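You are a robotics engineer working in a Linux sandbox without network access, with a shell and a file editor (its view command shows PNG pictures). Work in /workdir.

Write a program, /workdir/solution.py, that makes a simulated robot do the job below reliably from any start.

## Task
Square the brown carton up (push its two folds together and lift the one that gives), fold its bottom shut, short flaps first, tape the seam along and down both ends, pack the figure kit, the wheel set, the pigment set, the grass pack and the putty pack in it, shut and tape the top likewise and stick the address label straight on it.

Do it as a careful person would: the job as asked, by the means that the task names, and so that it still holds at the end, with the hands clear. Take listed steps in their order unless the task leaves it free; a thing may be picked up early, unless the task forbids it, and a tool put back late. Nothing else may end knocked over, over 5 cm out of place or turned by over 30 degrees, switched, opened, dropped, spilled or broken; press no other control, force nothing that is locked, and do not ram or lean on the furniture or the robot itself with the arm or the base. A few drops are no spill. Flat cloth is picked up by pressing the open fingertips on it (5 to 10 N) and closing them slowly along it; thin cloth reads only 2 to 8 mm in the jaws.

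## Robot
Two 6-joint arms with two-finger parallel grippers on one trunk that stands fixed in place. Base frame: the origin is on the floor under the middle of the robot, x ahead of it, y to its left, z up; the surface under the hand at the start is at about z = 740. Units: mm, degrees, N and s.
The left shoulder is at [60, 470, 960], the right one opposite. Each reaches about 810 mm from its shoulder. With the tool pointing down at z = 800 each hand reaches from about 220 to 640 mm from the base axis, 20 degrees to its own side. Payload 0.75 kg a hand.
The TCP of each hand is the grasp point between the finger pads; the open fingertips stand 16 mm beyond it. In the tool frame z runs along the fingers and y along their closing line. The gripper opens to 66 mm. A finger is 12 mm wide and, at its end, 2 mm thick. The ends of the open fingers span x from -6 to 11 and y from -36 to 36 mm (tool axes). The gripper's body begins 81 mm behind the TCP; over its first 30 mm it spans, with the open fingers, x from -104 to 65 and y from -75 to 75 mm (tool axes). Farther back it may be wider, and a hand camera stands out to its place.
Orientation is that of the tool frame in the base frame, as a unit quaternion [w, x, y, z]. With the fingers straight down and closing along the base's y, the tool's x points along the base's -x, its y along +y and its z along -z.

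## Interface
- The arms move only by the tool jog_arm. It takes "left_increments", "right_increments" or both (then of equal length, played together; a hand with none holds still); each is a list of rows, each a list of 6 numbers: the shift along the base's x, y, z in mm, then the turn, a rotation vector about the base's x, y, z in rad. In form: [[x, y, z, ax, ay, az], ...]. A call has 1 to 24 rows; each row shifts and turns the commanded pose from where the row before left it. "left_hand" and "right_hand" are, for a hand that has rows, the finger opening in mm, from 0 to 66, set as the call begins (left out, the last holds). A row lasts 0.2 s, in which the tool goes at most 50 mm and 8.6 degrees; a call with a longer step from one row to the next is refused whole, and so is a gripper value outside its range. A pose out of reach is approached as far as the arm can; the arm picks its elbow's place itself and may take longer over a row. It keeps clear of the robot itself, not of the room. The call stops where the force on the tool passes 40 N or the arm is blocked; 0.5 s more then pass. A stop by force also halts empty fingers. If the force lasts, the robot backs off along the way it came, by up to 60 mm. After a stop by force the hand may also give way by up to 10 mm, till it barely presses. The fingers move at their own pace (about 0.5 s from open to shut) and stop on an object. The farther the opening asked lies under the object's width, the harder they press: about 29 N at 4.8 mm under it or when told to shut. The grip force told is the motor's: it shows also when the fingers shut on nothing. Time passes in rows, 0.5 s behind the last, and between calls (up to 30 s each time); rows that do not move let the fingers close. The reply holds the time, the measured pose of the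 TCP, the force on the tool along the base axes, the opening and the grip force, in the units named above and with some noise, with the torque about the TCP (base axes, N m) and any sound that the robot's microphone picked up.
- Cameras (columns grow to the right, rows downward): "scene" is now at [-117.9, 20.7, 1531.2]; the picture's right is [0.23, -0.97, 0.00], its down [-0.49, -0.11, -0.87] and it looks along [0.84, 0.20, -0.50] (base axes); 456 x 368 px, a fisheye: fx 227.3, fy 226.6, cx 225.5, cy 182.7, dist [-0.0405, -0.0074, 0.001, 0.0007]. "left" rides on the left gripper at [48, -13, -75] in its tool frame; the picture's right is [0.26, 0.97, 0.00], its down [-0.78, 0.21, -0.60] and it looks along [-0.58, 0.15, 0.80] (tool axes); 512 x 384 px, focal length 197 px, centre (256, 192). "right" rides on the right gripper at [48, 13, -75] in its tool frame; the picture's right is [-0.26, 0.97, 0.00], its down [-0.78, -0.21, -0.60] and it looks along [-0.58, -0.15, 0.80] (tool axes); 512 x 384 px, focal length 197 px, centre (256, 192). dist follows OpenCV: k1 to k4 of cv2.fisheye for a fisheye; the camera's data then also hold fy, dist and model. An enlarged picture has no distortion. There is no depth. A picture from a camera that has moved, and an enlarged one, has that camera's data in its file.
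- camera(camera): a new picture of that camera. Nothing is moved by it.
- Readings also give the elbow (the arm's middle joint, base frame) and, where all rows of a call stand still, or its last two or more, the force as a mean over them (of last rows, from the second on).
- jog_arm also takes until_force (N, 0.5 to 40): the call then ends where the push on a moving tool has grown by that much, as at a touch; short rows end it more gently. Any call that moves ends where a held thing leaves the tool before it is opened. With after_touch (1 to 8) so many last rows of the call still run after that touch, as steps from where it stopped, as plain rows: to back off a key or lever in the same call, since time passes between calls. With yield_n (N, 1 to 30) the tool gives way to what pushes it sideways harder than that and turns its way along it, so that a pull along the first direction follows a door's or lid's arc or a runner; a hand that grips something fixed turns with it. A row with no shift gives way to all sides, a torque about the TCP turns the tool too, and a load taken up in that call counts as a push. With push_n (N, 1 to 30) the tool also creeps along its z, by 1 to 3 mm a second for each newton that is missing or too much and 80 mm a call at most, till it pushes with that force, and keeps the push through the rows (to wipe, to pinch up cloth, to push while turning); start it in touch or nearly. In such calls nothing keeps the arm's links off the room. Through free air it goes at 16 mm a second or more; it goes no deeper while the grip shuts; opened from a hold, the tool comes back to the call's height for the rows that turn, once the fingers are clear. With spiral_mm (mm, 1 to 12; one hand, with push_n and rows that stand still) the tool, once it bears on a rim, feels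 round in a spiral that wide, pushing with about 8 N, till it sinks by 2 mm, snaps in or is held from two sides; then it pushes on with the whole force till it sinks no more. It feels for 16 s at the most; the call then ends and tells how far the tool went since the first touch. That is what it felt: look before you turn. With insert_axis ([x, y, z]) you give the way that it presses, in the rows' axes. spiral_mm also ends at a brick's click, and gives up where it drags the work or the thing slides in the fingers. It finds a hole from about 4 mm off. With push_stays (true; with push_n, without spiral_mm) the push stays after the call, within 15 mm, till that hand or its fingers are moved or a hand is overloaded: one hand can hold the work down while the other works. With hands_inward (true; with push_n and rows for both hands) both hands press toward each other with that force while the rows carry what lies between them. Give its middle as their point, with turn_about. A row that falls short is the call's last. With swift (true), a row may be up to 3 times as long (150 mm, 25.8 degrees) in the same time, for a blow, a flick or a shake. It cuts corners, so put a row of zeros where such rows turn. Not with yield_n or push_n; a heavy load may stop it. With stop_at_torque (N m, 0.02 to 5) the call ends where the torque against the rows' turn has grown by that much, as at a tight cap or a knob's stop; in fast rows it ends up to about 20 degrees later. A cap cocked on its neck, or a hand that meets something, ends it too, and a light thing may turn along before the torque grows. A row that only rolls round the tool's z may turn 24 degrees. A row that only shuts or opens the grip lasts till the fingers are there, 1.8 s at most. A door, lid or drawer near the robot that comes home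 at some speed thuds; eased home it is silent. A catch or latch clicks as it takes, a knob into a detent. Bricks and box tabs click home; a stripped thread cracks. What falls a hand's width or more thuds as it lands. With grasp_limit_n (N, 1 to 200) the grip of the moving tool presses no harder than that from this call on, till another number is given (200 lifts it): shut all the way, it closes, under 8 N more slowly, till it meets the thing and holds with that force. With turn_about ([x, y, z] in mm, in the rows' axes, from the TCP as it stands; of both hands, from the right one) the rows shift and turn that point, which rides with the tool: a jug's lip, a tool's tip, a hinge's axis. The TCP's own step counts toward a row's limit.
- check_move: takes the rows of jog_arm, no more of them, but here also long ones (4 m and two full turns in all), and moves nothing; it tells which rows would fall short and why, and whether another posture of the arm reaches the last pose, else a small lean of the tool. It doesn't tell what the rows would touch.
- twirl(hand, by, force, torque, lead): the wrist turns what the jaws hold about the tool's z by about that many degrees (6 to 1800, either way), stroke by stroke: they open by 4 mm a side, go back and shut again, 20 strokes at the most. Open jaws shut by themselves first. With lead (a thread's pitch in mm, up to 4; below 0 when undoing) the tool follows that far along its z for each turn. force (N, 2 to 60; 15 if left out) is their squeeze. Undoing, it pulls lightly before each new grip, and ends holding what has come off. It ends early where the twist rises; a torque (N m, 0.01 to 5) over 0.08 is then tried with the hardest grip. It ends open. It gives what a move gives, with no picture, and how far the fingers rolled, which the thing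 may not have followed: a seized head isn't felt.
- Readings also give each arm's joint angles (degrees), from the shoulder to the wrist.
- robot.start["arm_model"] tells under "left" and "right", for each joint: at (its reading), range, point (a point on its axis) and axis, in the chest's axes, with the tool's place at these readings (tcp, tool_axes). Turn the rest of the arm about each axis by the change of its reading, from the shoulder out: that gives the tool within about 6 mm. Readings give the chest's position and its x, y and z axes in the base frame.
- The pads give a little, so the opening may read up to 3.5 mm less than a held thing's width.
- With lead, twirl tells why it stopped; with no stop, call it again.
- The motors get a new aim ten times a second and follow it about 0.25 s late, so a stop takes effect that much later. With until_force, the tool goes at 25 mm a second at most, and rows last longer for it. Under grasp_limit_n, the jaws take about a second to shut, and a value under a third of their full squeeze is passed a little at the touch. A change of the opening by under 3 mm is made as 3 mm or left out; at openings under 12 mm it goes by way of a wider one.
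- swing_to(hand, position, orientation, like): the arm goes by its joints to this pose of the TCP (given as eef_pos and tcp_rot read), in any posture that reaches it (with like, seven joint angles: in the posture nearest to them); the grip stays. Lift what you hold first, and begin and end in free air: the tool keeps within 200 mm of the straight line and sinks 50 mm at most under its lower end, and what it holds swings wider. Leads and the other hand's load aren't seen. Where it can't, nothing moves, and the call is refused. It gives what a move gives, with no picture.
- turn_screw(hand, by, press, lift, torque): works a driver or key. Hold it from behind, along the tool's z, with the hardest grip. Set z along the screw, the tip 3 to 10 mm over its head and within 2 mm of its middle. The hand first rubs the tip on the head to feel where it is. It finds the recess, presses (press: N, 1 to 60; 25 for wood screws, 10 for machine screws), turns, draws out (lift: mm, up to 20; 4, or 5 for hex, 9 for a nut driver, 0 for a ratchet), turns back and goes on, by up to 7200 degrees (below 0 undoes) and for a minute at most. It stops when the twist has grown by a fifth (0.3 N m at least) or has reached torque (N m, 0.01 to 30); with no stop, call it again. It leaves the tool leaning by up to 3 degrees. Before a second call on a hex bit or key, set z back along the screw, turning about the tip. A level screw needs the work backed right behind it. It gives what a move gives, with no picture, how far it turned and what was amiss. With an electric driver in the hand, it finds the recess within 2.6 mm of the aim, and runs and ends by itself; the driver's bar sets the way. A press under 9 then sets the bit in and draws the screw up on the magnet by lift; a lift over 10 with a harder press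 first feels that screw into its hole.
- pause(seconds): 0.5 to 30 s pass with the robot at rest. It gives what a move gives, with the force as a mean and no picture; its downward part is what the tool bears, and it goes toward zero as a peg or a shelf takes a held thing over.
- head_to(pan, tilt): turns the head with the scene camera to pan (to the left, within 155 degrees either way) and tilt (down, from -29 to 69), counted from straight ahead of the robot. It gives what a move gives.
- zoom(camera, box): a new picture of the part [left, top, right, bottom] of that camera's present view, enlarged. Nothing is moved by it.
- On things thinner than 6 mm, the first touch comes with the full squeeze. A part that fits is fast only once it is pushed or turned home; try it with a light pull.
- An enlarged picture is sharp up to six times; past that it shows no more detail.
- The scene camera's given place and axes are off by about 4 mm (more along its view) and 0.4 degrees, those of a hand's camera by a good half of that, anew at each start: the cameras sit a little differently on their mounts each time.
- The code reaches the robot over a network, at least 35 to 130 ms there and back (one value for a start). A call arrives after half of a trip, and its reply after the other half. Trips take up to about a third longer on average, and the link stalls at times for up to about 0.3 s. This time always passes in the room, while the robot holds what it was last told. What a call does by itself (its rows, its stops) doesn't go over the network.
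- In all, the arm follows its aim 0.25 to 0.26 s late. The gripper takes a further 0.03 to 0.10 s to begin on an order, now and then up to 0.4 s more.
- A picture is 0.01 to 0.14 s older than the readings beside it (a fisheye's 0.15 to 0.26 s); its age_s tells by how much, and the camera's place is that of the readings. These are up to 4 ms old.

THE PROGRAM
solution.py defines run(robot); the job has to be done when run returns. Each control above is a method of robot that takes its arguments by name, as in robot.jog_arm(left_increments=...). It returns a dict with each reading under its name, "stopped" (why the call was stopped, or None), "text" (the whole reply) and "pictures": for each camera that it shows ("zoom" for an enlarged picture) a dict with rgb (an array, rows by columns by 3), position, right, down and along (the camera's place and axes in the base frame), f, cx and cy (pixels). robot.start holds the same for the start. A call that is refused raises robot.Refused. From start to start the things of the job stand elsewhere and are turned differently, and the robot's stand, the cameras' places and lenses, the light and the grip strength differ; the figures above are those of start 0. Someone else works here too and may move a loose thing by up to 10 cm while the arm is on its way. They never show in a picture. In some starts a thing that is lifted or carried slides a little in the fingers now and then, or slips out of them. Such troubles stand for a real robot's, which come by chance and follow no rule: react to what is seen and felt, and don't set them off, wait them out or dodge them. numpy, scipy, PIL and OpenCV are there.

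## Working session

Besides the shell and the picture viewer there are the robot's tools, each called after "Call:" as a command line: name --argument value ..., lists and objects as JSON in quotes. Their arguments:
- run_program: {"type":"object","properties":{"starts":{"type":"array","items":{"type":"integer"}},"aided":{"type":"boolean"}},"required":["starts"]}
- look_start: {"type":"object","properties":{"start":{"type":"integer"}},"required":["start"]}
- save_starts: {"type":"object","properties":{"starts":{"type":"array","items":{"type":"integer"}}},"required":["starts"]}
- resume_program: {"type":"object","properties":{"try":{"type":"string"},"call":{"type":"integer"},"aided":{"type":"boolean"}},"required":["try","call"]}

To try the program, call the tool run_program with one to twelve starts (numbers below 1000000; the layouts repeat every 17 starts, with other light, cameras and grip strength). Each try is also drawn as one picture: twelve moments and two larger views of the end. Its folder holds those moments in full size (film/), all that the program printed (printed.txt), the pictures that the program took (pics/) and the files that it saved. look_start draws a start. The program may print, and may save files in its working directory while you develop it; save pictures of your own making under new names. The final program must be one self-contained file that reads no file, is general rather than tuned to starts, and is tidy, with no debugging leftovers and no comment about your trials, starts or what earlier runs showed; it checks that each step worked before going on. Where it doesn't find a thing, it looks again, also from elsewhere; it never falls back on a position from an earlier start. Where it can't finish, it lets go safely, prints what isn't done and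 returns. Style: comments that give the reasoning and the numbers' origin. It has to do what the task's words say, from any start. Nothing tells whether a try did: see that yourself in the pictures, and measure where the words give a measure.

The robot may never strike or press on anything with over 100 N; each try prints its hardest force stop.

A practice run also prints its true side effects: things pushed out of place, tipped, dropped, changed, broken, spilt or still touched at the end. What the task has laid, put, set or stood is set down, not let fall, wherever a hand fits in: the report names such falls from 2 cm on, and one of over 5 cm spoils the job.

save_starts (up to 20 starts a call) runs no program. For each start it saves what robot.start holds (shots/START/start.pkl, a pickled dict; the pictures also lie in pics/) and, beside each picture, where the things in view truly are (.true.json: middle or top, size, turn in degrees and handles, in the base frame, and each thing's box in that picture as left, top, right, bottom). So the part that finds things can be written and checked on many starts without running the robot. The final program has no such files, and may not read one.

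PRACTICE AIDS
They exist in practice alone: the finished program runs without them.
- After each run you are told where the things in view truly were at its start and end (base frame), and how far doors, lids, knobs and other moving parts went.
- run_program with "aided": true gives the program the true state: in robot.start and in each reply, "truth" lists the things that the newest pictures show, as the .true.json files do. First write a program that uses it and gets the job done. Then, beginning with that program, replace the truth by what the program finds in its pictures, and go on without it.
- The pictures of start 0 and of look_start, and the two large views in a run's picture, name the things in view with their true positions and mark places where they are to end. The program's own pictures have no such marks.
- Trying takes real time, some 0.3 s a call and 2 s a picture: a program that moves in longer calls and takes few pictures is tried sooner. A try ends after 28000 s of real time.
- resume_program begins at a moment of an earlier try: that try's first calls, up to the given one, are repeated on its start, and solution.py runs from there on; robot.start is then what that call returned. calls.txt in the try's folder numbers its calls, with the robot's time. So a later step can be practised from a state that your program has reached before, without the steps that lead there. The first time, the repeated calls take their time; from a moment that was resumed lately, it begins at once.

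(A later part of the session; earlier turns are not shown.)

View /workdir/v/a.png

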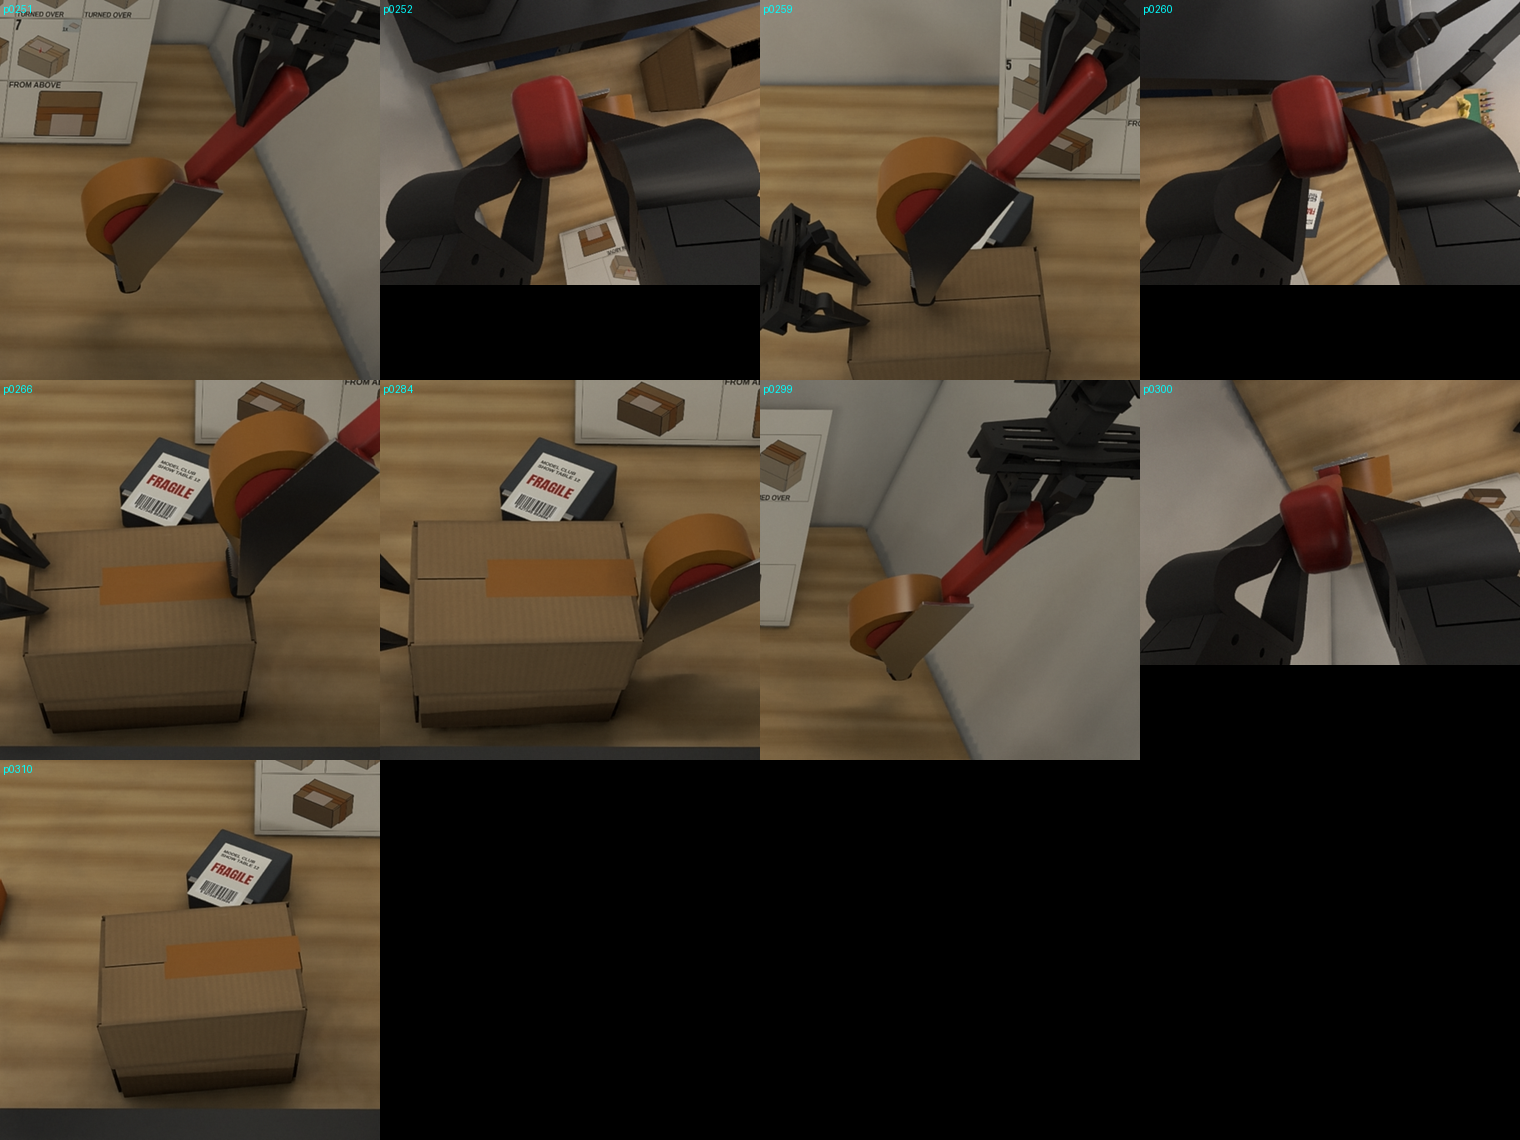

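```bash
cd /workdir && ls && wc -l src/*.py && cat src/10_geom.py src/20_arm.py
```

```text
G
L
M
S
cal.py
cal2.py
calx.py
col.py
dev.py
e0.py
e1.py
e2.py
e3.py
env.py
lib0.py
lib1.py
mk.py
mos.py
pics
runs
shots
solution.py
src
start0
stubs.py
t.py
v
vw.py
  132 src/10_geom.py
  218 src/20_arm.py
  125 src/30_eye.py
  118 src/50_packs.py
  269 src/60_carton.py
  130 src/70_tape.py
  992 total
import itertools

import cv2
import numpy as np
from scipy import ndimage
from scipy.optimize import least_squares
from scipy.spatial.transform import Rotation

X, Y, Z = np.eye(3)
HANDS = ("left", "right")
TABLE = 740.0


class Trouble(Exception):
    """A step can't be finished; the message tells which."""


# ---------------------------------------------------------------- geometry

def vec(*v):
    return np.array(v, float)


def unit(v):
    return np.asarray(v, float) / np.linalg.norm(v)


def sind(a):
    return np.sin(np.radians(a))


def cosd(a):
    return np.cos(np.radians(a))


def wrap(a, period=360.0):
    return (a + period / 2) % period - period / 2


def heading(v):
    return np.degrees(np.arctan2(v[1], v[0]))


def rx(a):
    c, s = cosd(a), sind(a)
    return np.array([[1, 0, 0], [0, c, -s], [0, s, c]])


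def ry(a):
    c, s = cosd(a), sind(a)
    return np.array([[c, 0, s], [0, 1, 0], [-s, 0, c]])


def rz(a):
    c, s = cosd(a), sind(a)
    return np.array([[c, -s, 0], [s, c, 0], [0, 0, 1]])


def turn(rotvec):
    """The rotation matrix of a rotation vector in degrees."""
    return cv2.Rodrigues(np.radians(np.asarray(rotvec, float)))[0]


def turn_of(R):
    return np.degrees(Rotation.from_matrix(R).as_rotvec())


def axes(z, x=None, y=None):
    """The frame with this z whose x (or y) lies nearest to the one given."""
    z = unit(z)
    x = np.cross(y, z) if x is None else np.asarray(x, float)
    x = unit(x - z * (x @ z))
    return np.column_stack([x, np.cross(z, x), z])


class Pose:
    """A rigid frame: origin p and axes R. `a @ b` chains frames or maps points.

    As a way point of a tool it also tells with what force (N) the fingertips push there.
    """

    def __init__(self, p=(0, 0, 0), R=np.eye(3), force=(0, 0, 0)):
        self.p, self.R, self.force = np.array(p, float), np.array(R, float), np.array(force, float)

    def __matmul__(self, other):
        if isinstance(other, Pose):
            return Pose(self.p + self.R @ other.p, self.R @ other.R)
        return np.asarray(other, float) @ self.R.T + self.p

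    def __add__(self, shift):
        return Pose(self.p + shift, self.R, self.force)

    def pushing(self, force):
        return Pose(self.p, self.R, force)

    def inv(self):
        return Pose(-self.R.T @ self.p, self.R.T)

    def toward(self, other, t):
        return self.nudged(t * self.step_to(other)).pushing(self.force + t * (other.force - self.force))

    def nudged(self, step):
        """Shifted by step[:3] (mm) and turned by step[3:] (degrees), both in the outer axes."""
        return Pose(self.p + step[:3], turn(step[3:]) @ self.R)

    def step_to(self, other):
        return np.r_[other.p - self.p, turn_of(other.R @ self.R.T)]


def flat_pose(x, y, z, yaw=0.0):
    return Pose((x, y, z), rz(yaw))


def yaw_of(pose):
    return heading(pose.R[:, 0])


def agree(a, b, mm, degrees):
    step = a.step_to(b)
    return np.linalg.norm(step[:3]) <= mm and np.linalg.norm(step[3:]) <= degrees


def lattice(*ranges, n=3):
    """Points that fill a box, n to a side."""
    return np.stack(np.meshgrid(*[np.linspace(a, b, n) for a, b in ranges], indexing="ij"), -1).reshape(-1, len(ranges))


def gap(points, frame, low, high):
    """How near the points come to the box between the corners `low` and `high` of this frame; below zero inside."""
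    points = frame.inv() @ points
    beyond = np.maximum(low - points, points - high)
    return (np.linalg.norm(np.maximum(beyond, 0), axis=1) + np.minimum(beyond.max(1), 0)).min()
# ---------------------------------------------------------------- the arms

# Link lengths, the upper arm's bend and the joint ranges follow from robot.start["arm_model"].
UPPER_ARM, FOREARM, WRIST, BEND = 305.9, 300.0, 200.0, 11.3
Q_MIN, Q_MAX = vec(-175, -104, 2, -175, -105, -175), vec(175, 70, 178, 175, 126, 175)
MIRROR = {"left": -1, "right": 1}
TOOL_AT_ZERO = np.column_stack([-Z, Y, X])
# By so many degrees a soft joint trails its command (friction) and sags per 300 mm of lever.
FRICTION = vec(0.20, 0.52, 0.45, 0.23, 0.25, 0.18)
SAG = vec(0, 0.58, 0.45, 1.05, 0.3, 0)
STIFFNESS = vec(1200, 6700, 5700, 1600, 3500, 300)      # N mm a degree
DOWN = axes(-Z, y=Y)
TIP = vec(3.2, 0, 15.3)                                 # midway between the fingers' ends, in the tool's frame
HAND_MIDDLE = vec(0, 0, -66)
REST = {hand: Pose((290, -340 * m, 1040), DOWN) for hand, m in MIRROR.items()}      # the work is then in full view
# The hand's plate and its two cameras in the tool's frame, as the pictures show them.
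HAND_BODY = np.vstack([lattice((-18, 18), (-72, 72), (-95, -68), n=5), lattice((40, 60), (-23, 23), (-87, -67)),
                       lattice((-105, -55), (-22, 22), (-130, -85))])


def finger(width, side, length):
    """The corners of a finger's last `length` mm in the tool's frame; the slopes are those in the pictures."""
    return np.array([(x, side * (width / 2 + y), 15.3 - d) for d in (0, length)
                     for x in (-1.8 - 0.344 * d, 8.2 + 0.194 * d) for y in (0.087 * d, 1.5 + 0.404 * d)])


def place(point, R, part=TIP, force=(0, 0, 0)):
    """The tool's pose that brings `part`, a point in its own frame, to this point."""
    return Pose(np.asarray(point, float) - R @ part, R, force)


def shoulder(hand):
    return vec(60, -470 * MIRROR[hand], 960)


def links(hand, q):
    """Elbow, wrist, the tool's pose and the six joints' axes at the joint angles q."""
    m = MIRROR[hand]
    base = rz(m * q[0])
    elbow = shoulder(hand) + UPPER_ARM * base @ vec(sind(q[1] + BEND), 0, cosd(q[1] + BEND))
    fore = base @ ry(q[1] + q[2] - 90) @ rx(m * q[3])
    wrist = elbow + FOREARM * fore[:, 0]
    R = fore @ ry(q[4]) @ rx(m * q[5]) @ TOOL_AT_ZERO
    spin = np.array([m * Z, base[:, 1], base[:, 1], m * fore[:, 0], fore[:, 1], m * R[:, 2]])
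    return elbow, wrist, Pose(wrist + WRIST * R[:, 2], R), spin


def forward(hand, q):
    return links(hand, q)[2]


def torques(hand, q, force, part):
    """The joints' torques (N mm) that make `part`, a point in the tool's frame, push with this force."""
    elbow, wrist, tool, spin = links(hand, q)
    pivots = np.array([shoulder(hand)] * 2 + [elbow] + [wrist] * 3)
    return np.cross(spin, tool @ part - pivots) @ force


def inverse(hand, pose, near=None):
    """Joint angles for a tool pose: of the wrist's two postures the one nearer to `near`."""
    m = MIRROR[hand]
    d = pose.p - WRIST * pose.R[:, 2] - shoulder(hand)
    reach = np.linalg.norm(d)
    if not 100 < reach < UPPER_ARM + FOREARM - 2:
        return None
    rise = np.degrees(np.arcsin(d[2] / reach))
    lift, drop = (np.degrees(np.arccos((a * a + reach * reach - b * b) / (2 * a * reach)))
                  for a, b in ((UPPER_ARM, FOREARM), (FOREARM, UPPER_ARM)))
    lean, pitch = 90 - rise - lift - BEND, drop - rise
    M = (rz(heading(d)) @ ry(pitch)).T @ pose.R @ TOOL_AT_ZERO.T
    bend = np.degrees(np.arccos(np.clip(M[0, 0], -1, 1)))
    roll, spin = heading([-M[2, 0], M[1, 0]]), heading([M[0, 2], M[0, 1]])
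    both = [vec(m * heading(d), lean, pitch + 90 - lean, m * wrap(roll + k), s * bend, m * wrap(spin + k))
            for k, s in ((0, 1), (180, -1))]
    return both[0] if near is None else min(both, key=lambda q: np.abs(q - near).sum())


def slack(q):
    """Degrees to the nearest joint limit; below zero the pose is out of reach."""
    return -90.0 if q is None else min((q - Q_MIN).min(), (Q_MAX - q).min())


def at_ease(hand, pose):
    """Whether the arm gets there with its elbow bent and its wrist off the straight, where it would whirl."""
    q = inverse(hand, pose)
    return slack(q) > 5 and q[2] > 36 and q[4] > 15


class Arm:
    """Turns wanted tool poses into commands that lead the soft joints by their lag."""

    def __init__(self, hand, reading):
        self.hand = hand
        self.offset = np.zeros(6)   # true joint angles less the ones read
        self.trim = np.zeros(6)     # what is left of the lag, learnt in free air
        self.unload()
        self.read(reading)
        self.restart()

    def unload(self):
        self.contact = TIP          # the point that pushes, in the tool's frame
        self.load = 0 * Z, TIP      # the force that holds up what is carried, and where its middle is

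    def restart(self):
        """At the start and after a stop the robot's command is the one that holds the tool where it is."""
        self.drag = np.zeros(6)     # the way each joint last moved, -1 to 1
        self.q_goal = self.q
        self.sent = self.command(self.pose)
        self.drag[:] = 0

    def read(self, reading):
        self.q = np.array(reading[self.hand + "_joint angles"], float)[[0, 1, 3, 4, 5, 6]] + self.offset
        self.pose = forward(self.hand, self.q)
        self.force = np.array(reading[self.hand + "_wrist_force"], float)
        self.width = reading[self.hand + "_opening"]

    def recalibrate(self, change):
        self.offset, self.q, self.q_goal = self.offset + change, self.q + change, self.q_goal + change
        self.pose, self.goal = forward(self.hand, self.q), forward(self.hand, self.q_goal)

    def command(self, goal):
        q = inverse(self.hand, goal, self.q_goal)
        if slack(q) < 1.5:
            raise Trouble(f"the {self.hand} hand can't reach {np.round(goal.p)} {q}")
        self.drag = np.clip(self.drag + (q - self.q_goal) / 0.15, -1, 1)
        self.goal, self.q_goal = goal, q
        led = q - self.offset + FRICTION * self.drag + SAG * torques(self.hand, q, Z, HAND_MIDDLE) / 300
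        led += (torques(self.hand, q, goal.force, self.contact) + torques(self.hand, q, *self.load)) / STIFFNESS
        return forward(self.hand, led).nudged(self.trim)

    def held_back(self):
        """The step by which the tool is off its goal: in free air about nothing."""
        return self.goal.step_to(self.pose)

    def arc_to(self, goal, steps=10):
        """Way points that turn the joints evenly, which keeps the wrist off its limits, and that never dip."""
        q = inverse(self.hand, goal)
        if slack(q) < 1.5:
            raise Trouble(f"the {self.hand} hand can't reach {np.round(goal.p)} {q}")
        way = []
        for t in np.linspace(0, 1, steps + 1)[1:]:
            pose = forward(self.hand, self.q_goal + t * (q - self.q_goal))
            way.append(pose + max(0, self.goal.toward(goal, t).p[2] - pose.p[2]) * Z)
        return way


class Body:
    """The robot's two arms, moved singly or together along way points."""

    def __init__(self, robot):
        self.robot, self.still = robot, True
        self.arm = {hand: Arm(hand, robot.start) for hand in HANDS}

    def call(self, tool, **args):
        reply = getattr(self.robot, tool)(**args)
        self.still = tool not in ("jog_arm", "head_to")
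        if "left_eef_pos" in reply:
            for arm in self.arm.values():
                arm.read(reply)
        return reply

    def move(self, left=None, right=None, speed=30, spin=6, free=False, grip=None, **options):
        """Follows the way points at `speed` mm and `spin` degrees a row; tells whether it got there.

        With `free` nothing is touched at the end, so what lag is left there corrects later moves.
        """
        ways = {h: w if isinstance(w, list) else [w] for h, w in zip(HANDS, (left, right)) if w is not None}
        poses = {h: [] for h in ways}
        for i in range(max(map(len, ways.values()))):
            legs = {h: (poses[h][-1] if i else self.arm[h].goal, w[min(i, len(w) - 1)]) for h, w in ways.items()}
            steps = [a.step_to(b) for a, b in legs.values()]
            n = max(max(np.linalg.norm(s[:3]) / speed, np.linalg.norm(s[3:]) / spin, 0.5) for s in steps)
            n = int(np.ceil(max(n, *(np.linalg.norm(b.force - a.force) / 3 for a, b in legs.values())) - 1e-6))
            for h, (a, b) in legs.items():
                poses[h] += [a.toward(b, k / n) for k in range(1, n + 1)]
        for first in range(0, len(poses[h]), 24):
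            args = {h + "_hand": o for h, o in (grip or {}).items()}
            for h in ways:
                arm, rows = self.arm[h], []
                for goal in poses[h][first:first + 24]:
                    step = arm.sent.step_to(arm.command(goal))
                    step[:3] *= min(1, 49.5 / (np.linalg.norm(step[:3]) + 1e-9))
                    step[3:] *= min(1, 8.5 / (np.linalg.norm(step[3:]) + 1e-9))
                    arm.sent = arm.sent.nudged(step)
                    rows.append([*step[:3], *np.radians(step[3:])])
                args[h + "_increments"] = rows
            reply = self.call("jog_arm", **args, **options)
            if reply["stopped"] or "out of reach" in reply["text"]:
                for h in ways:
                    self.arm[h].restart()
                return False
        if free:
            for h in ways:
                self.arm[h].trim -= 0.5 * self.arm[h].held_back()
        return True

    def follow(self, stages, **options):
        """Moves through stages, each of which gives every moving hand its way point."""
        return self.move(**{hand: [stage[hand] for stage in stages] for hand in stages[0]}, **options)

    def lag(self):
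        """How many millimetres the hand that is held back most is off its goal."""
        return max(np.linalg.norm(arm.held_back()[:3]) for arm in self.arm.values())

    def wait(self, seconds):
        self.call("pause", seconds=seconds)

    def swing(self, left=None, right=None, **options):
        """A long move through free air."""
        ways = [goal and self.arm[h].arc_to(goal) for h, goal in zip(HANDS, (left, right))]
        return self.move(*ways, speed=40, spin=7, free=True, **options)

    def rest(self, hands=HANDS):
        self.swing(**{hand: REST[hand] for hand in hands})

    def grip(self, hand, opening, rows=3, **options):
        self.call("jog_arm", **{hand + "_increments": [[0] * 6] * rows, hand + "_hand": opening}, **options)
        return self.arm[hand].width
```

```bash
cd /workdir && cat src/30_eye.py src/50_packs.py
```

```text
# ---------------------------------------------------------------- the scene camera

HEAD = {"pan": 0, "tilt": 58}       # the fisheye then covers all the work, so the head never moves again
# Joint angles that put the open fingertips before the bare table in varied postures, 80 mm or more above it.
SHOW_FINGERS = [(43, 11, 98, 12, 70, 68), (28, 12, 114, 9, 52, 81), (-1, -30, 144, 24, 63, 57),
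                (26, -29, 136, 0, 69, 85), (23, -18, 152, 14, 40, 89), (17, 30, 101, 49, 65, 72),
                (35, 6, 125, 79, 44, 54), (-12, -5, 146, 47, 53, -15)]
# How far each arm's joint readings (degrees) and the camera's mount (mm, degrees) are commonly off.
USUAL_ERROR = vec(*[1, 0.25, 0.25, 1.5, 2, 2] * 2, 3, 3, 5, 0.4, 0.4, 0.4)


def camera_frame(picture):
    return Pose(picture["position"], np.column_stack([picture[k] for k in ("right", "down", "along")]))


class View:
    """An enlarged picture with its pinhole camera."""

    def __init__(self, picture, mount):
        self.rgb, self.f, self.centre = picture["rgb"], picture["f"], vec(picture["cx"], picture["cy"])
        self.told = camera_frame(picture)
        self.camera = self.told @ mount

    def pixels(self, points):
        d = self.camera.inv() @ points
        return self.centre + self.f * d[..., :2] / d[..., 2:]

    def at_height(self, pixels, z):
        d = (np.asarray(pixels, float) - self.centre) / self.f
        d = np.concatenate([d, np.ones_like(d[..., :1])], -1) @ self.camera.R.T
        return self.camera.p + d * (z - self.camera.p[2]) / d[..., 2:]

    def scale(self, point):
        """Pixels a millimetre at this point."""
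        return self.f / (self.camera.inv() @ point)[2]


def find_fingertip(view, tool, width, side, reach):
    """Matches a dark finger's outline within `reach` mm of its expected place; gives the tip's pixel and a score."""
    corners = view.pixels(tool @ finger(width, side, 24))
    end, scale = corners[:4].mean(0), view.scale(tool.p)
    grey = np.log(cv2.GaussianBlur(view.rgb.max(2).astype(np.float32), (0, 0), 0.7) + 8)
    dark = np.percentile(grey, 3)
    grey = np.clip(grey, dark + 0.45, dark + 1.1)       # all backgrounds look alike, and all parts of the hand
    r, (u, v) = int(30 * scale), np.round(end).astype(int)
    outline = (view.pixels(tool @ finger(width, side, 40)) - (u, v) + r + 0.5) * 8 - 0.5
    shape = cv2.fillConvexPoly(np.zeros((16 * r + 8,) * 2, np.uint8),
                               cv2.convexHull(np.round(outline).astype(np.int32)), 255)
    shape = cv2.resize(shape, (2 * r + 1,) * 2, interpolation=cv2.INTER_AREA) / np.float32(255)
    near = np.hypot(*np.mgrid[-r:r + 1, -r:r + 1]) < 0.8 * np.linalg.norm(corners[4:].mean(0) - end)
    kernel = (cv2.GaussianBlur(shape, (0, 0), 1.5 * scale) - shape) * near
    kernel /= np.where(kernel > 0, kernel[kernel > 0].sum(), -kernel[kernel < 0].sum())
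    score = cv2.filter2D(grey, -1, kernel)
    rows, columns = np.indices(score.shape)
    window = np.hypot(columns - u, rows - v)[1:-1, 1:-1] < reach * scale
    j, i = np.add(np.unravel_index(np.argmax(score[1:-1, 1:-1] * window), window.shape), 1)
    return end + (i - u + peak(*score[j, i - 1:i + 2]), j - v + peak(*score[j - 1:j + 2, i])), score[j, i]


def peak(before, at, after):
    """Where between three samples their parabola has its top."""
    return np.clip(0.5 * (before - after) / (before - 2 * at + after - 1e-9), -1, 1)


class Eye:
    def __init__(self, body):
        self.body, self.mount = body, Pose()
        body.call("head_to", **HEAD)
        self.lens = dict(body.call("camera", camera="scene")["pictures"]["scene"], rgb=None)

    def picture(self, point, span):
        """An enlarged picture, about `span` mm wide at the point in its middle."""
        if not self.body.still:     # a picture is up to 0.26 s old, and the arms come to rest as late
            self.body.wait(0.5)
        lens = self.lens
        d = camera_frame(lens).inv() @ point
        angle = np.arctan2(np.hypot(*d[:2]), d[2])
        angle *= 1 + sum(k * angle ** (2 * n) for n, k in enumerate(lens["dist"], 1))
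        middle = vec(lens["cx"], lens["cy"]) + vec(lens["f"], lens["fy"]) * angle * unit(d[:2])
        size = int(span * lens["f"] / np.linalg.norm(d))
        u, v = map(int, np.clip(middle - size / 2, 0, vec(456, 368) - size))
        return self.body.call("zoom", camera="scene", box=[u, v, u + size, v + size])["pictures"]["zoom"]

    def view(self, point, span):
        return View(self.picture(point, span), self.mount)

    def calibrate(self):
        """Finds what the joint readings and the camera's mount are off by, from the fingertips in the pictures.

        Both errors stay the same through a start; with them known, hands and camera agree within a millimetre.
        """
        shots = []
        for q in SHOW_FINGERS:
            self.body.swing(*[forward(hand, q) for hand in HANDS], grip=dict.fromkeys(HANDS, 66))
            for hand, arm in self.body.arm.items():
                picture = self.picture(arm.pose.p, 200)
                shots.append((hand, arm.q, arm.width, picture))

        def model(errors, hand, q, picture):
            offsets = errors[:12].reshape(2, 6)[HANDS.index(hand)]
            return View(picture, Pose().nudged(errors[12:])), forward(hand, q + offsets)

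        def misses(errors):
            rest = [errors / USUAL_ERROR / 2]
            for (hand, q, width, picture), side, pixel in tips:
                view, tool = model(errors, hand, q, picture)
                rest.append((view.pixels(tool @ finger(width, side, 0))[:4].mean(0) - pixel) / view.scale(tool.p))
            return np.concatenate(rest)

        errors = np.zeros(18)
        for reach in (28, 8, 4):
            tips = []
            for shot in shots:
                hand, q, width, picture = shot
                for side in (1, -1):
                    pixel, score = find_fingertip(*model(errors, hand, q, picture), width, side, reach)
                    if score > 0.4:     # a whole tip before the table scores 0.45 to 0.6
                        tips.append((shot, side, pixel))
            errors = least_squares(misses, errors, loss="soft_l1").x
        self.fit = len(tips), np.abs(misses(errors)[18:]).mean()
        if len(tips) < 18 or np.abs(misses(errors)[18:]).mean() > 1.0:
            raise Trouble("the fingertips can't be made out in the pictures")
        self.mount = Pose().nudged(errors[12:])
        for arm, offsets in zip(self.body.arm.values(), errors[:12].reshape(2, 6)):
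            arm.recalibrate(offsets)
# ---------------------------------------------------------------- handling the packs

# A pack's frame lies in the middle of its top, x along its length.
PACKS = {"figure kit": (84, 52, 26), "wheel set": (66, 44, 30), "pigment set": (88, 34, 34),
         "grass pack": (58, 42, 24), "putty pack": (78, 30, 28)}
# Where packs wait while the carton is made: left of all that work, and far enough apart for the fingers.
WAITING = [(545, 610), (425, 560), (545, 490), (425, 440), (545, 370), (425, 680)]
HAND_OVER = [(300, 150), (275, 125)]        # both hands reach these
PACK_GRIP = 12                      # N: holds a pack of 100 g many times over and doesn't crush it
PACKING_PITCH = 14                  # the hand's rear camera then passes above the carton's rim
HOVER = 80                          # from this height the hand doesn't hide the pack


def pack_opening(name):
    return min(66, PACKS[name][1] + 18)


def pack_grip(name, flip, pitch, roll):
    """The tool's pose in the pack's frame. The tips go 13 mm deep, or less where the lower one would meet the table."""
    depth = min(13, PACKS[name][2] - 3 - (pack_opening(name) / 2 + 1.5) * abs(sind(roll)))
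    return place(-depth * Z, rz(flip) @ rx(roll) @ ry(-pitch) @ DOWN)


def obstacles(name, packs, label):
    """Boxes (frame, low corner, high corner) that a hand at this pack has to keep off."""
    boxes = [(pose, np.multiply(PACKS[other], (-0.5, -0.5, -1)), np.multiply(PACKS[other], (0.5, 0.5, 0)))
             for other, pose in packs.items() if other != name]
    feeder = (label, (-57, -60, -75), (86, 60, 0))
    trunk = (Pose(), (-999, -999, 0), (176 + 16, 999, 833 + 16))       # the robot itself keeps 25 mm off its plate
    leaflet = (Pose(), (max(550, packs[name].p[0] + 60), -999, 0), (999, -60, 1100))
    return boxes + [feeder, trunk, leaflet]


def choose_grip(name, packs, label):
    """The hand and the grip (flip, pitch, roll) that reach this pack with the least slant and the most room.

    Pitch is about the closing line and keeps the pads flat on the pack, so it costs less than roll.
    """
    boxes, options = obstacles(name, packs, label), []
    outline = np.vstack([HAND_BODY] + [finger(pack_opening(name), s, d) for s in (1, -1) for d in (12, 25, 40, 60)])
    for grip in itertools.product((0, 180), (PACKING_PITCH, 0, 22, 30, 38, -14, -22, -30, -38),
                                  (0, 8, -8, 14, -14, 19, -19, 24, -24)):
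        local = pack_grip(name, *grip)
        tool = packs[name] @ local
        bite = -(local @ TIP)[2] - PACKS[name][1] / 2 * abs(np.tan(np.radians(grip[2])))     # of the upper finger
        for hand in HANDS:
            if bite > 4 and at_ease(hand, tool) and at_ease(hand, tool + HOVER * Z):
                room = min(gap(tool @ outline, *box) for box in boxes)
                cost = abs(grip[2]) + 0.3 * abs(grip[1] - PACKING_PITCH) + 0.03 * abs(inverse(hand, tool)[5])
                options.append((cost + 5 * max(0, 12 - room) + 50 * (hand == "right"), hand, grip))
    if not options:
        raise Trouble(f"the {name} lies out of reach")
    return min(options)[1:]


def holds_pack(body, hand, name):
    return PACKS[name][1] - 8 < body.arm[hand].width < PACKS[name][1] + 6


def pick_pack(body, eye, name, packs, hand, grip):
    """Takes the pack and lifts it over its neighbours; False, with the hand free again, if it wasn't there."""
    arm, local = body.arm[hand], pack_grip(name, *grip)
    body.swing(**{hand: packs[name] @ local + HOVER * Z}, grip={hand: pack_opening(name)})
    pack = find_pack(eye, name, packs[name])
    if pack is None or not agree(pack, packs[name], 10, 10):
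        return False
    tool = pack @ local
    body.move(**{hand: tool + 25 * Z}, speed=20, free=True)
    if body.move(**{hand: tool}, speed=8) and arm.held_back()[2] < 5:
        body.grip(hand, 0, rows=8, grasp_limit_n=PACK_GRIP)
        if holds_pack(body, hand, name) and body.move(**{hand: tool + 52 * Z}, speed=15) and holds_pack(body, hand, name):
            return True
    release(body, hand, pack_opening(name), HOVER * Z)
    return False


def release(body, hand, opening, way_out):
    body.grip(hand, opening, grasp_limit_n=200)
    body.move(**{hand: body.arm[hand].goal.pushing(0 * Z) + way_out}, speed=20)


def set_aside(body, eye, name, packs, label):
    """Moves one pack to a free waiting place or, from the right hand's side, to where the left can take it."""
    hand, (flip, pitch, roll) = choose_grip(name, packs, label)
    others = [pose.p[:2] for other, pose in packs.items() if other != name]
    spots = [s for s in (WAITING if hand == "left" else HAND_OVER) if all(np.hypot(*(s - p)) > 90 for p in others)]
    local = pack_grip(name, 0, pitch, 0)        # once it is lifted, a pack lies square between the pads
    turns = sorted(range(-165, 181, 15), key=abs)
    ends = [flat_pose(*s, TABLE + PACKS[name][2], yaw) @ local for s in spots for yaw in turns]
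    end = next((e for e in ends if at_ease(hand, e) and at_ease(hand, e + HOVER * Z)), None)
    if end is None:
        raise Trouble(f"there is no free place for the {name}")
    if not pick_pack(body, eye, name, packs, hand, (flip, pitch, roll)):
        return
    lifted = body.arm[hand].goal
    if lifted.p[0] > 450 and lifted.p[1] < 200:     # first back from the label feeder
        back = unit((shoulder(hand) - lifted.p) * (1, 1, 0))
        way = lifted + 70 * back
        if hand == "right":                         # this one has to pass in front of it
            way = flat_pose(390, -220, TABLE + PACKS[name][2] + 52, 60) @ local
        body.swing(**{hand: way})
    if body.swing(**{hand: end + 52 * Z}) and holds_pack(body, hand, name):
        body.move(**{hand: [end + 12 * Z]}, speed=15, free=True)
        body.move(**{hand: end}, speed=5)
    release(body, hand, pack_opening(name), HOVER * Z)


def clear_packs(body, eye):
    """Squaring and turning the carton need the whole middle of the table, so the packs wait at the side."""
    label = find_label(eye)
    for _ in range(12):
        body.rest()
        packs = find_packs(eye, PACKS)
        astray = [name for name, pose in packs.items() if pose.p[1] < 340]
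        if not astray:
            return
        set_aside(body, eye, max(astray, key=lambda name: packs[name].p[1]), packs, label)
    raise Trouble("the packs can't be moved out of the carton's way")
```

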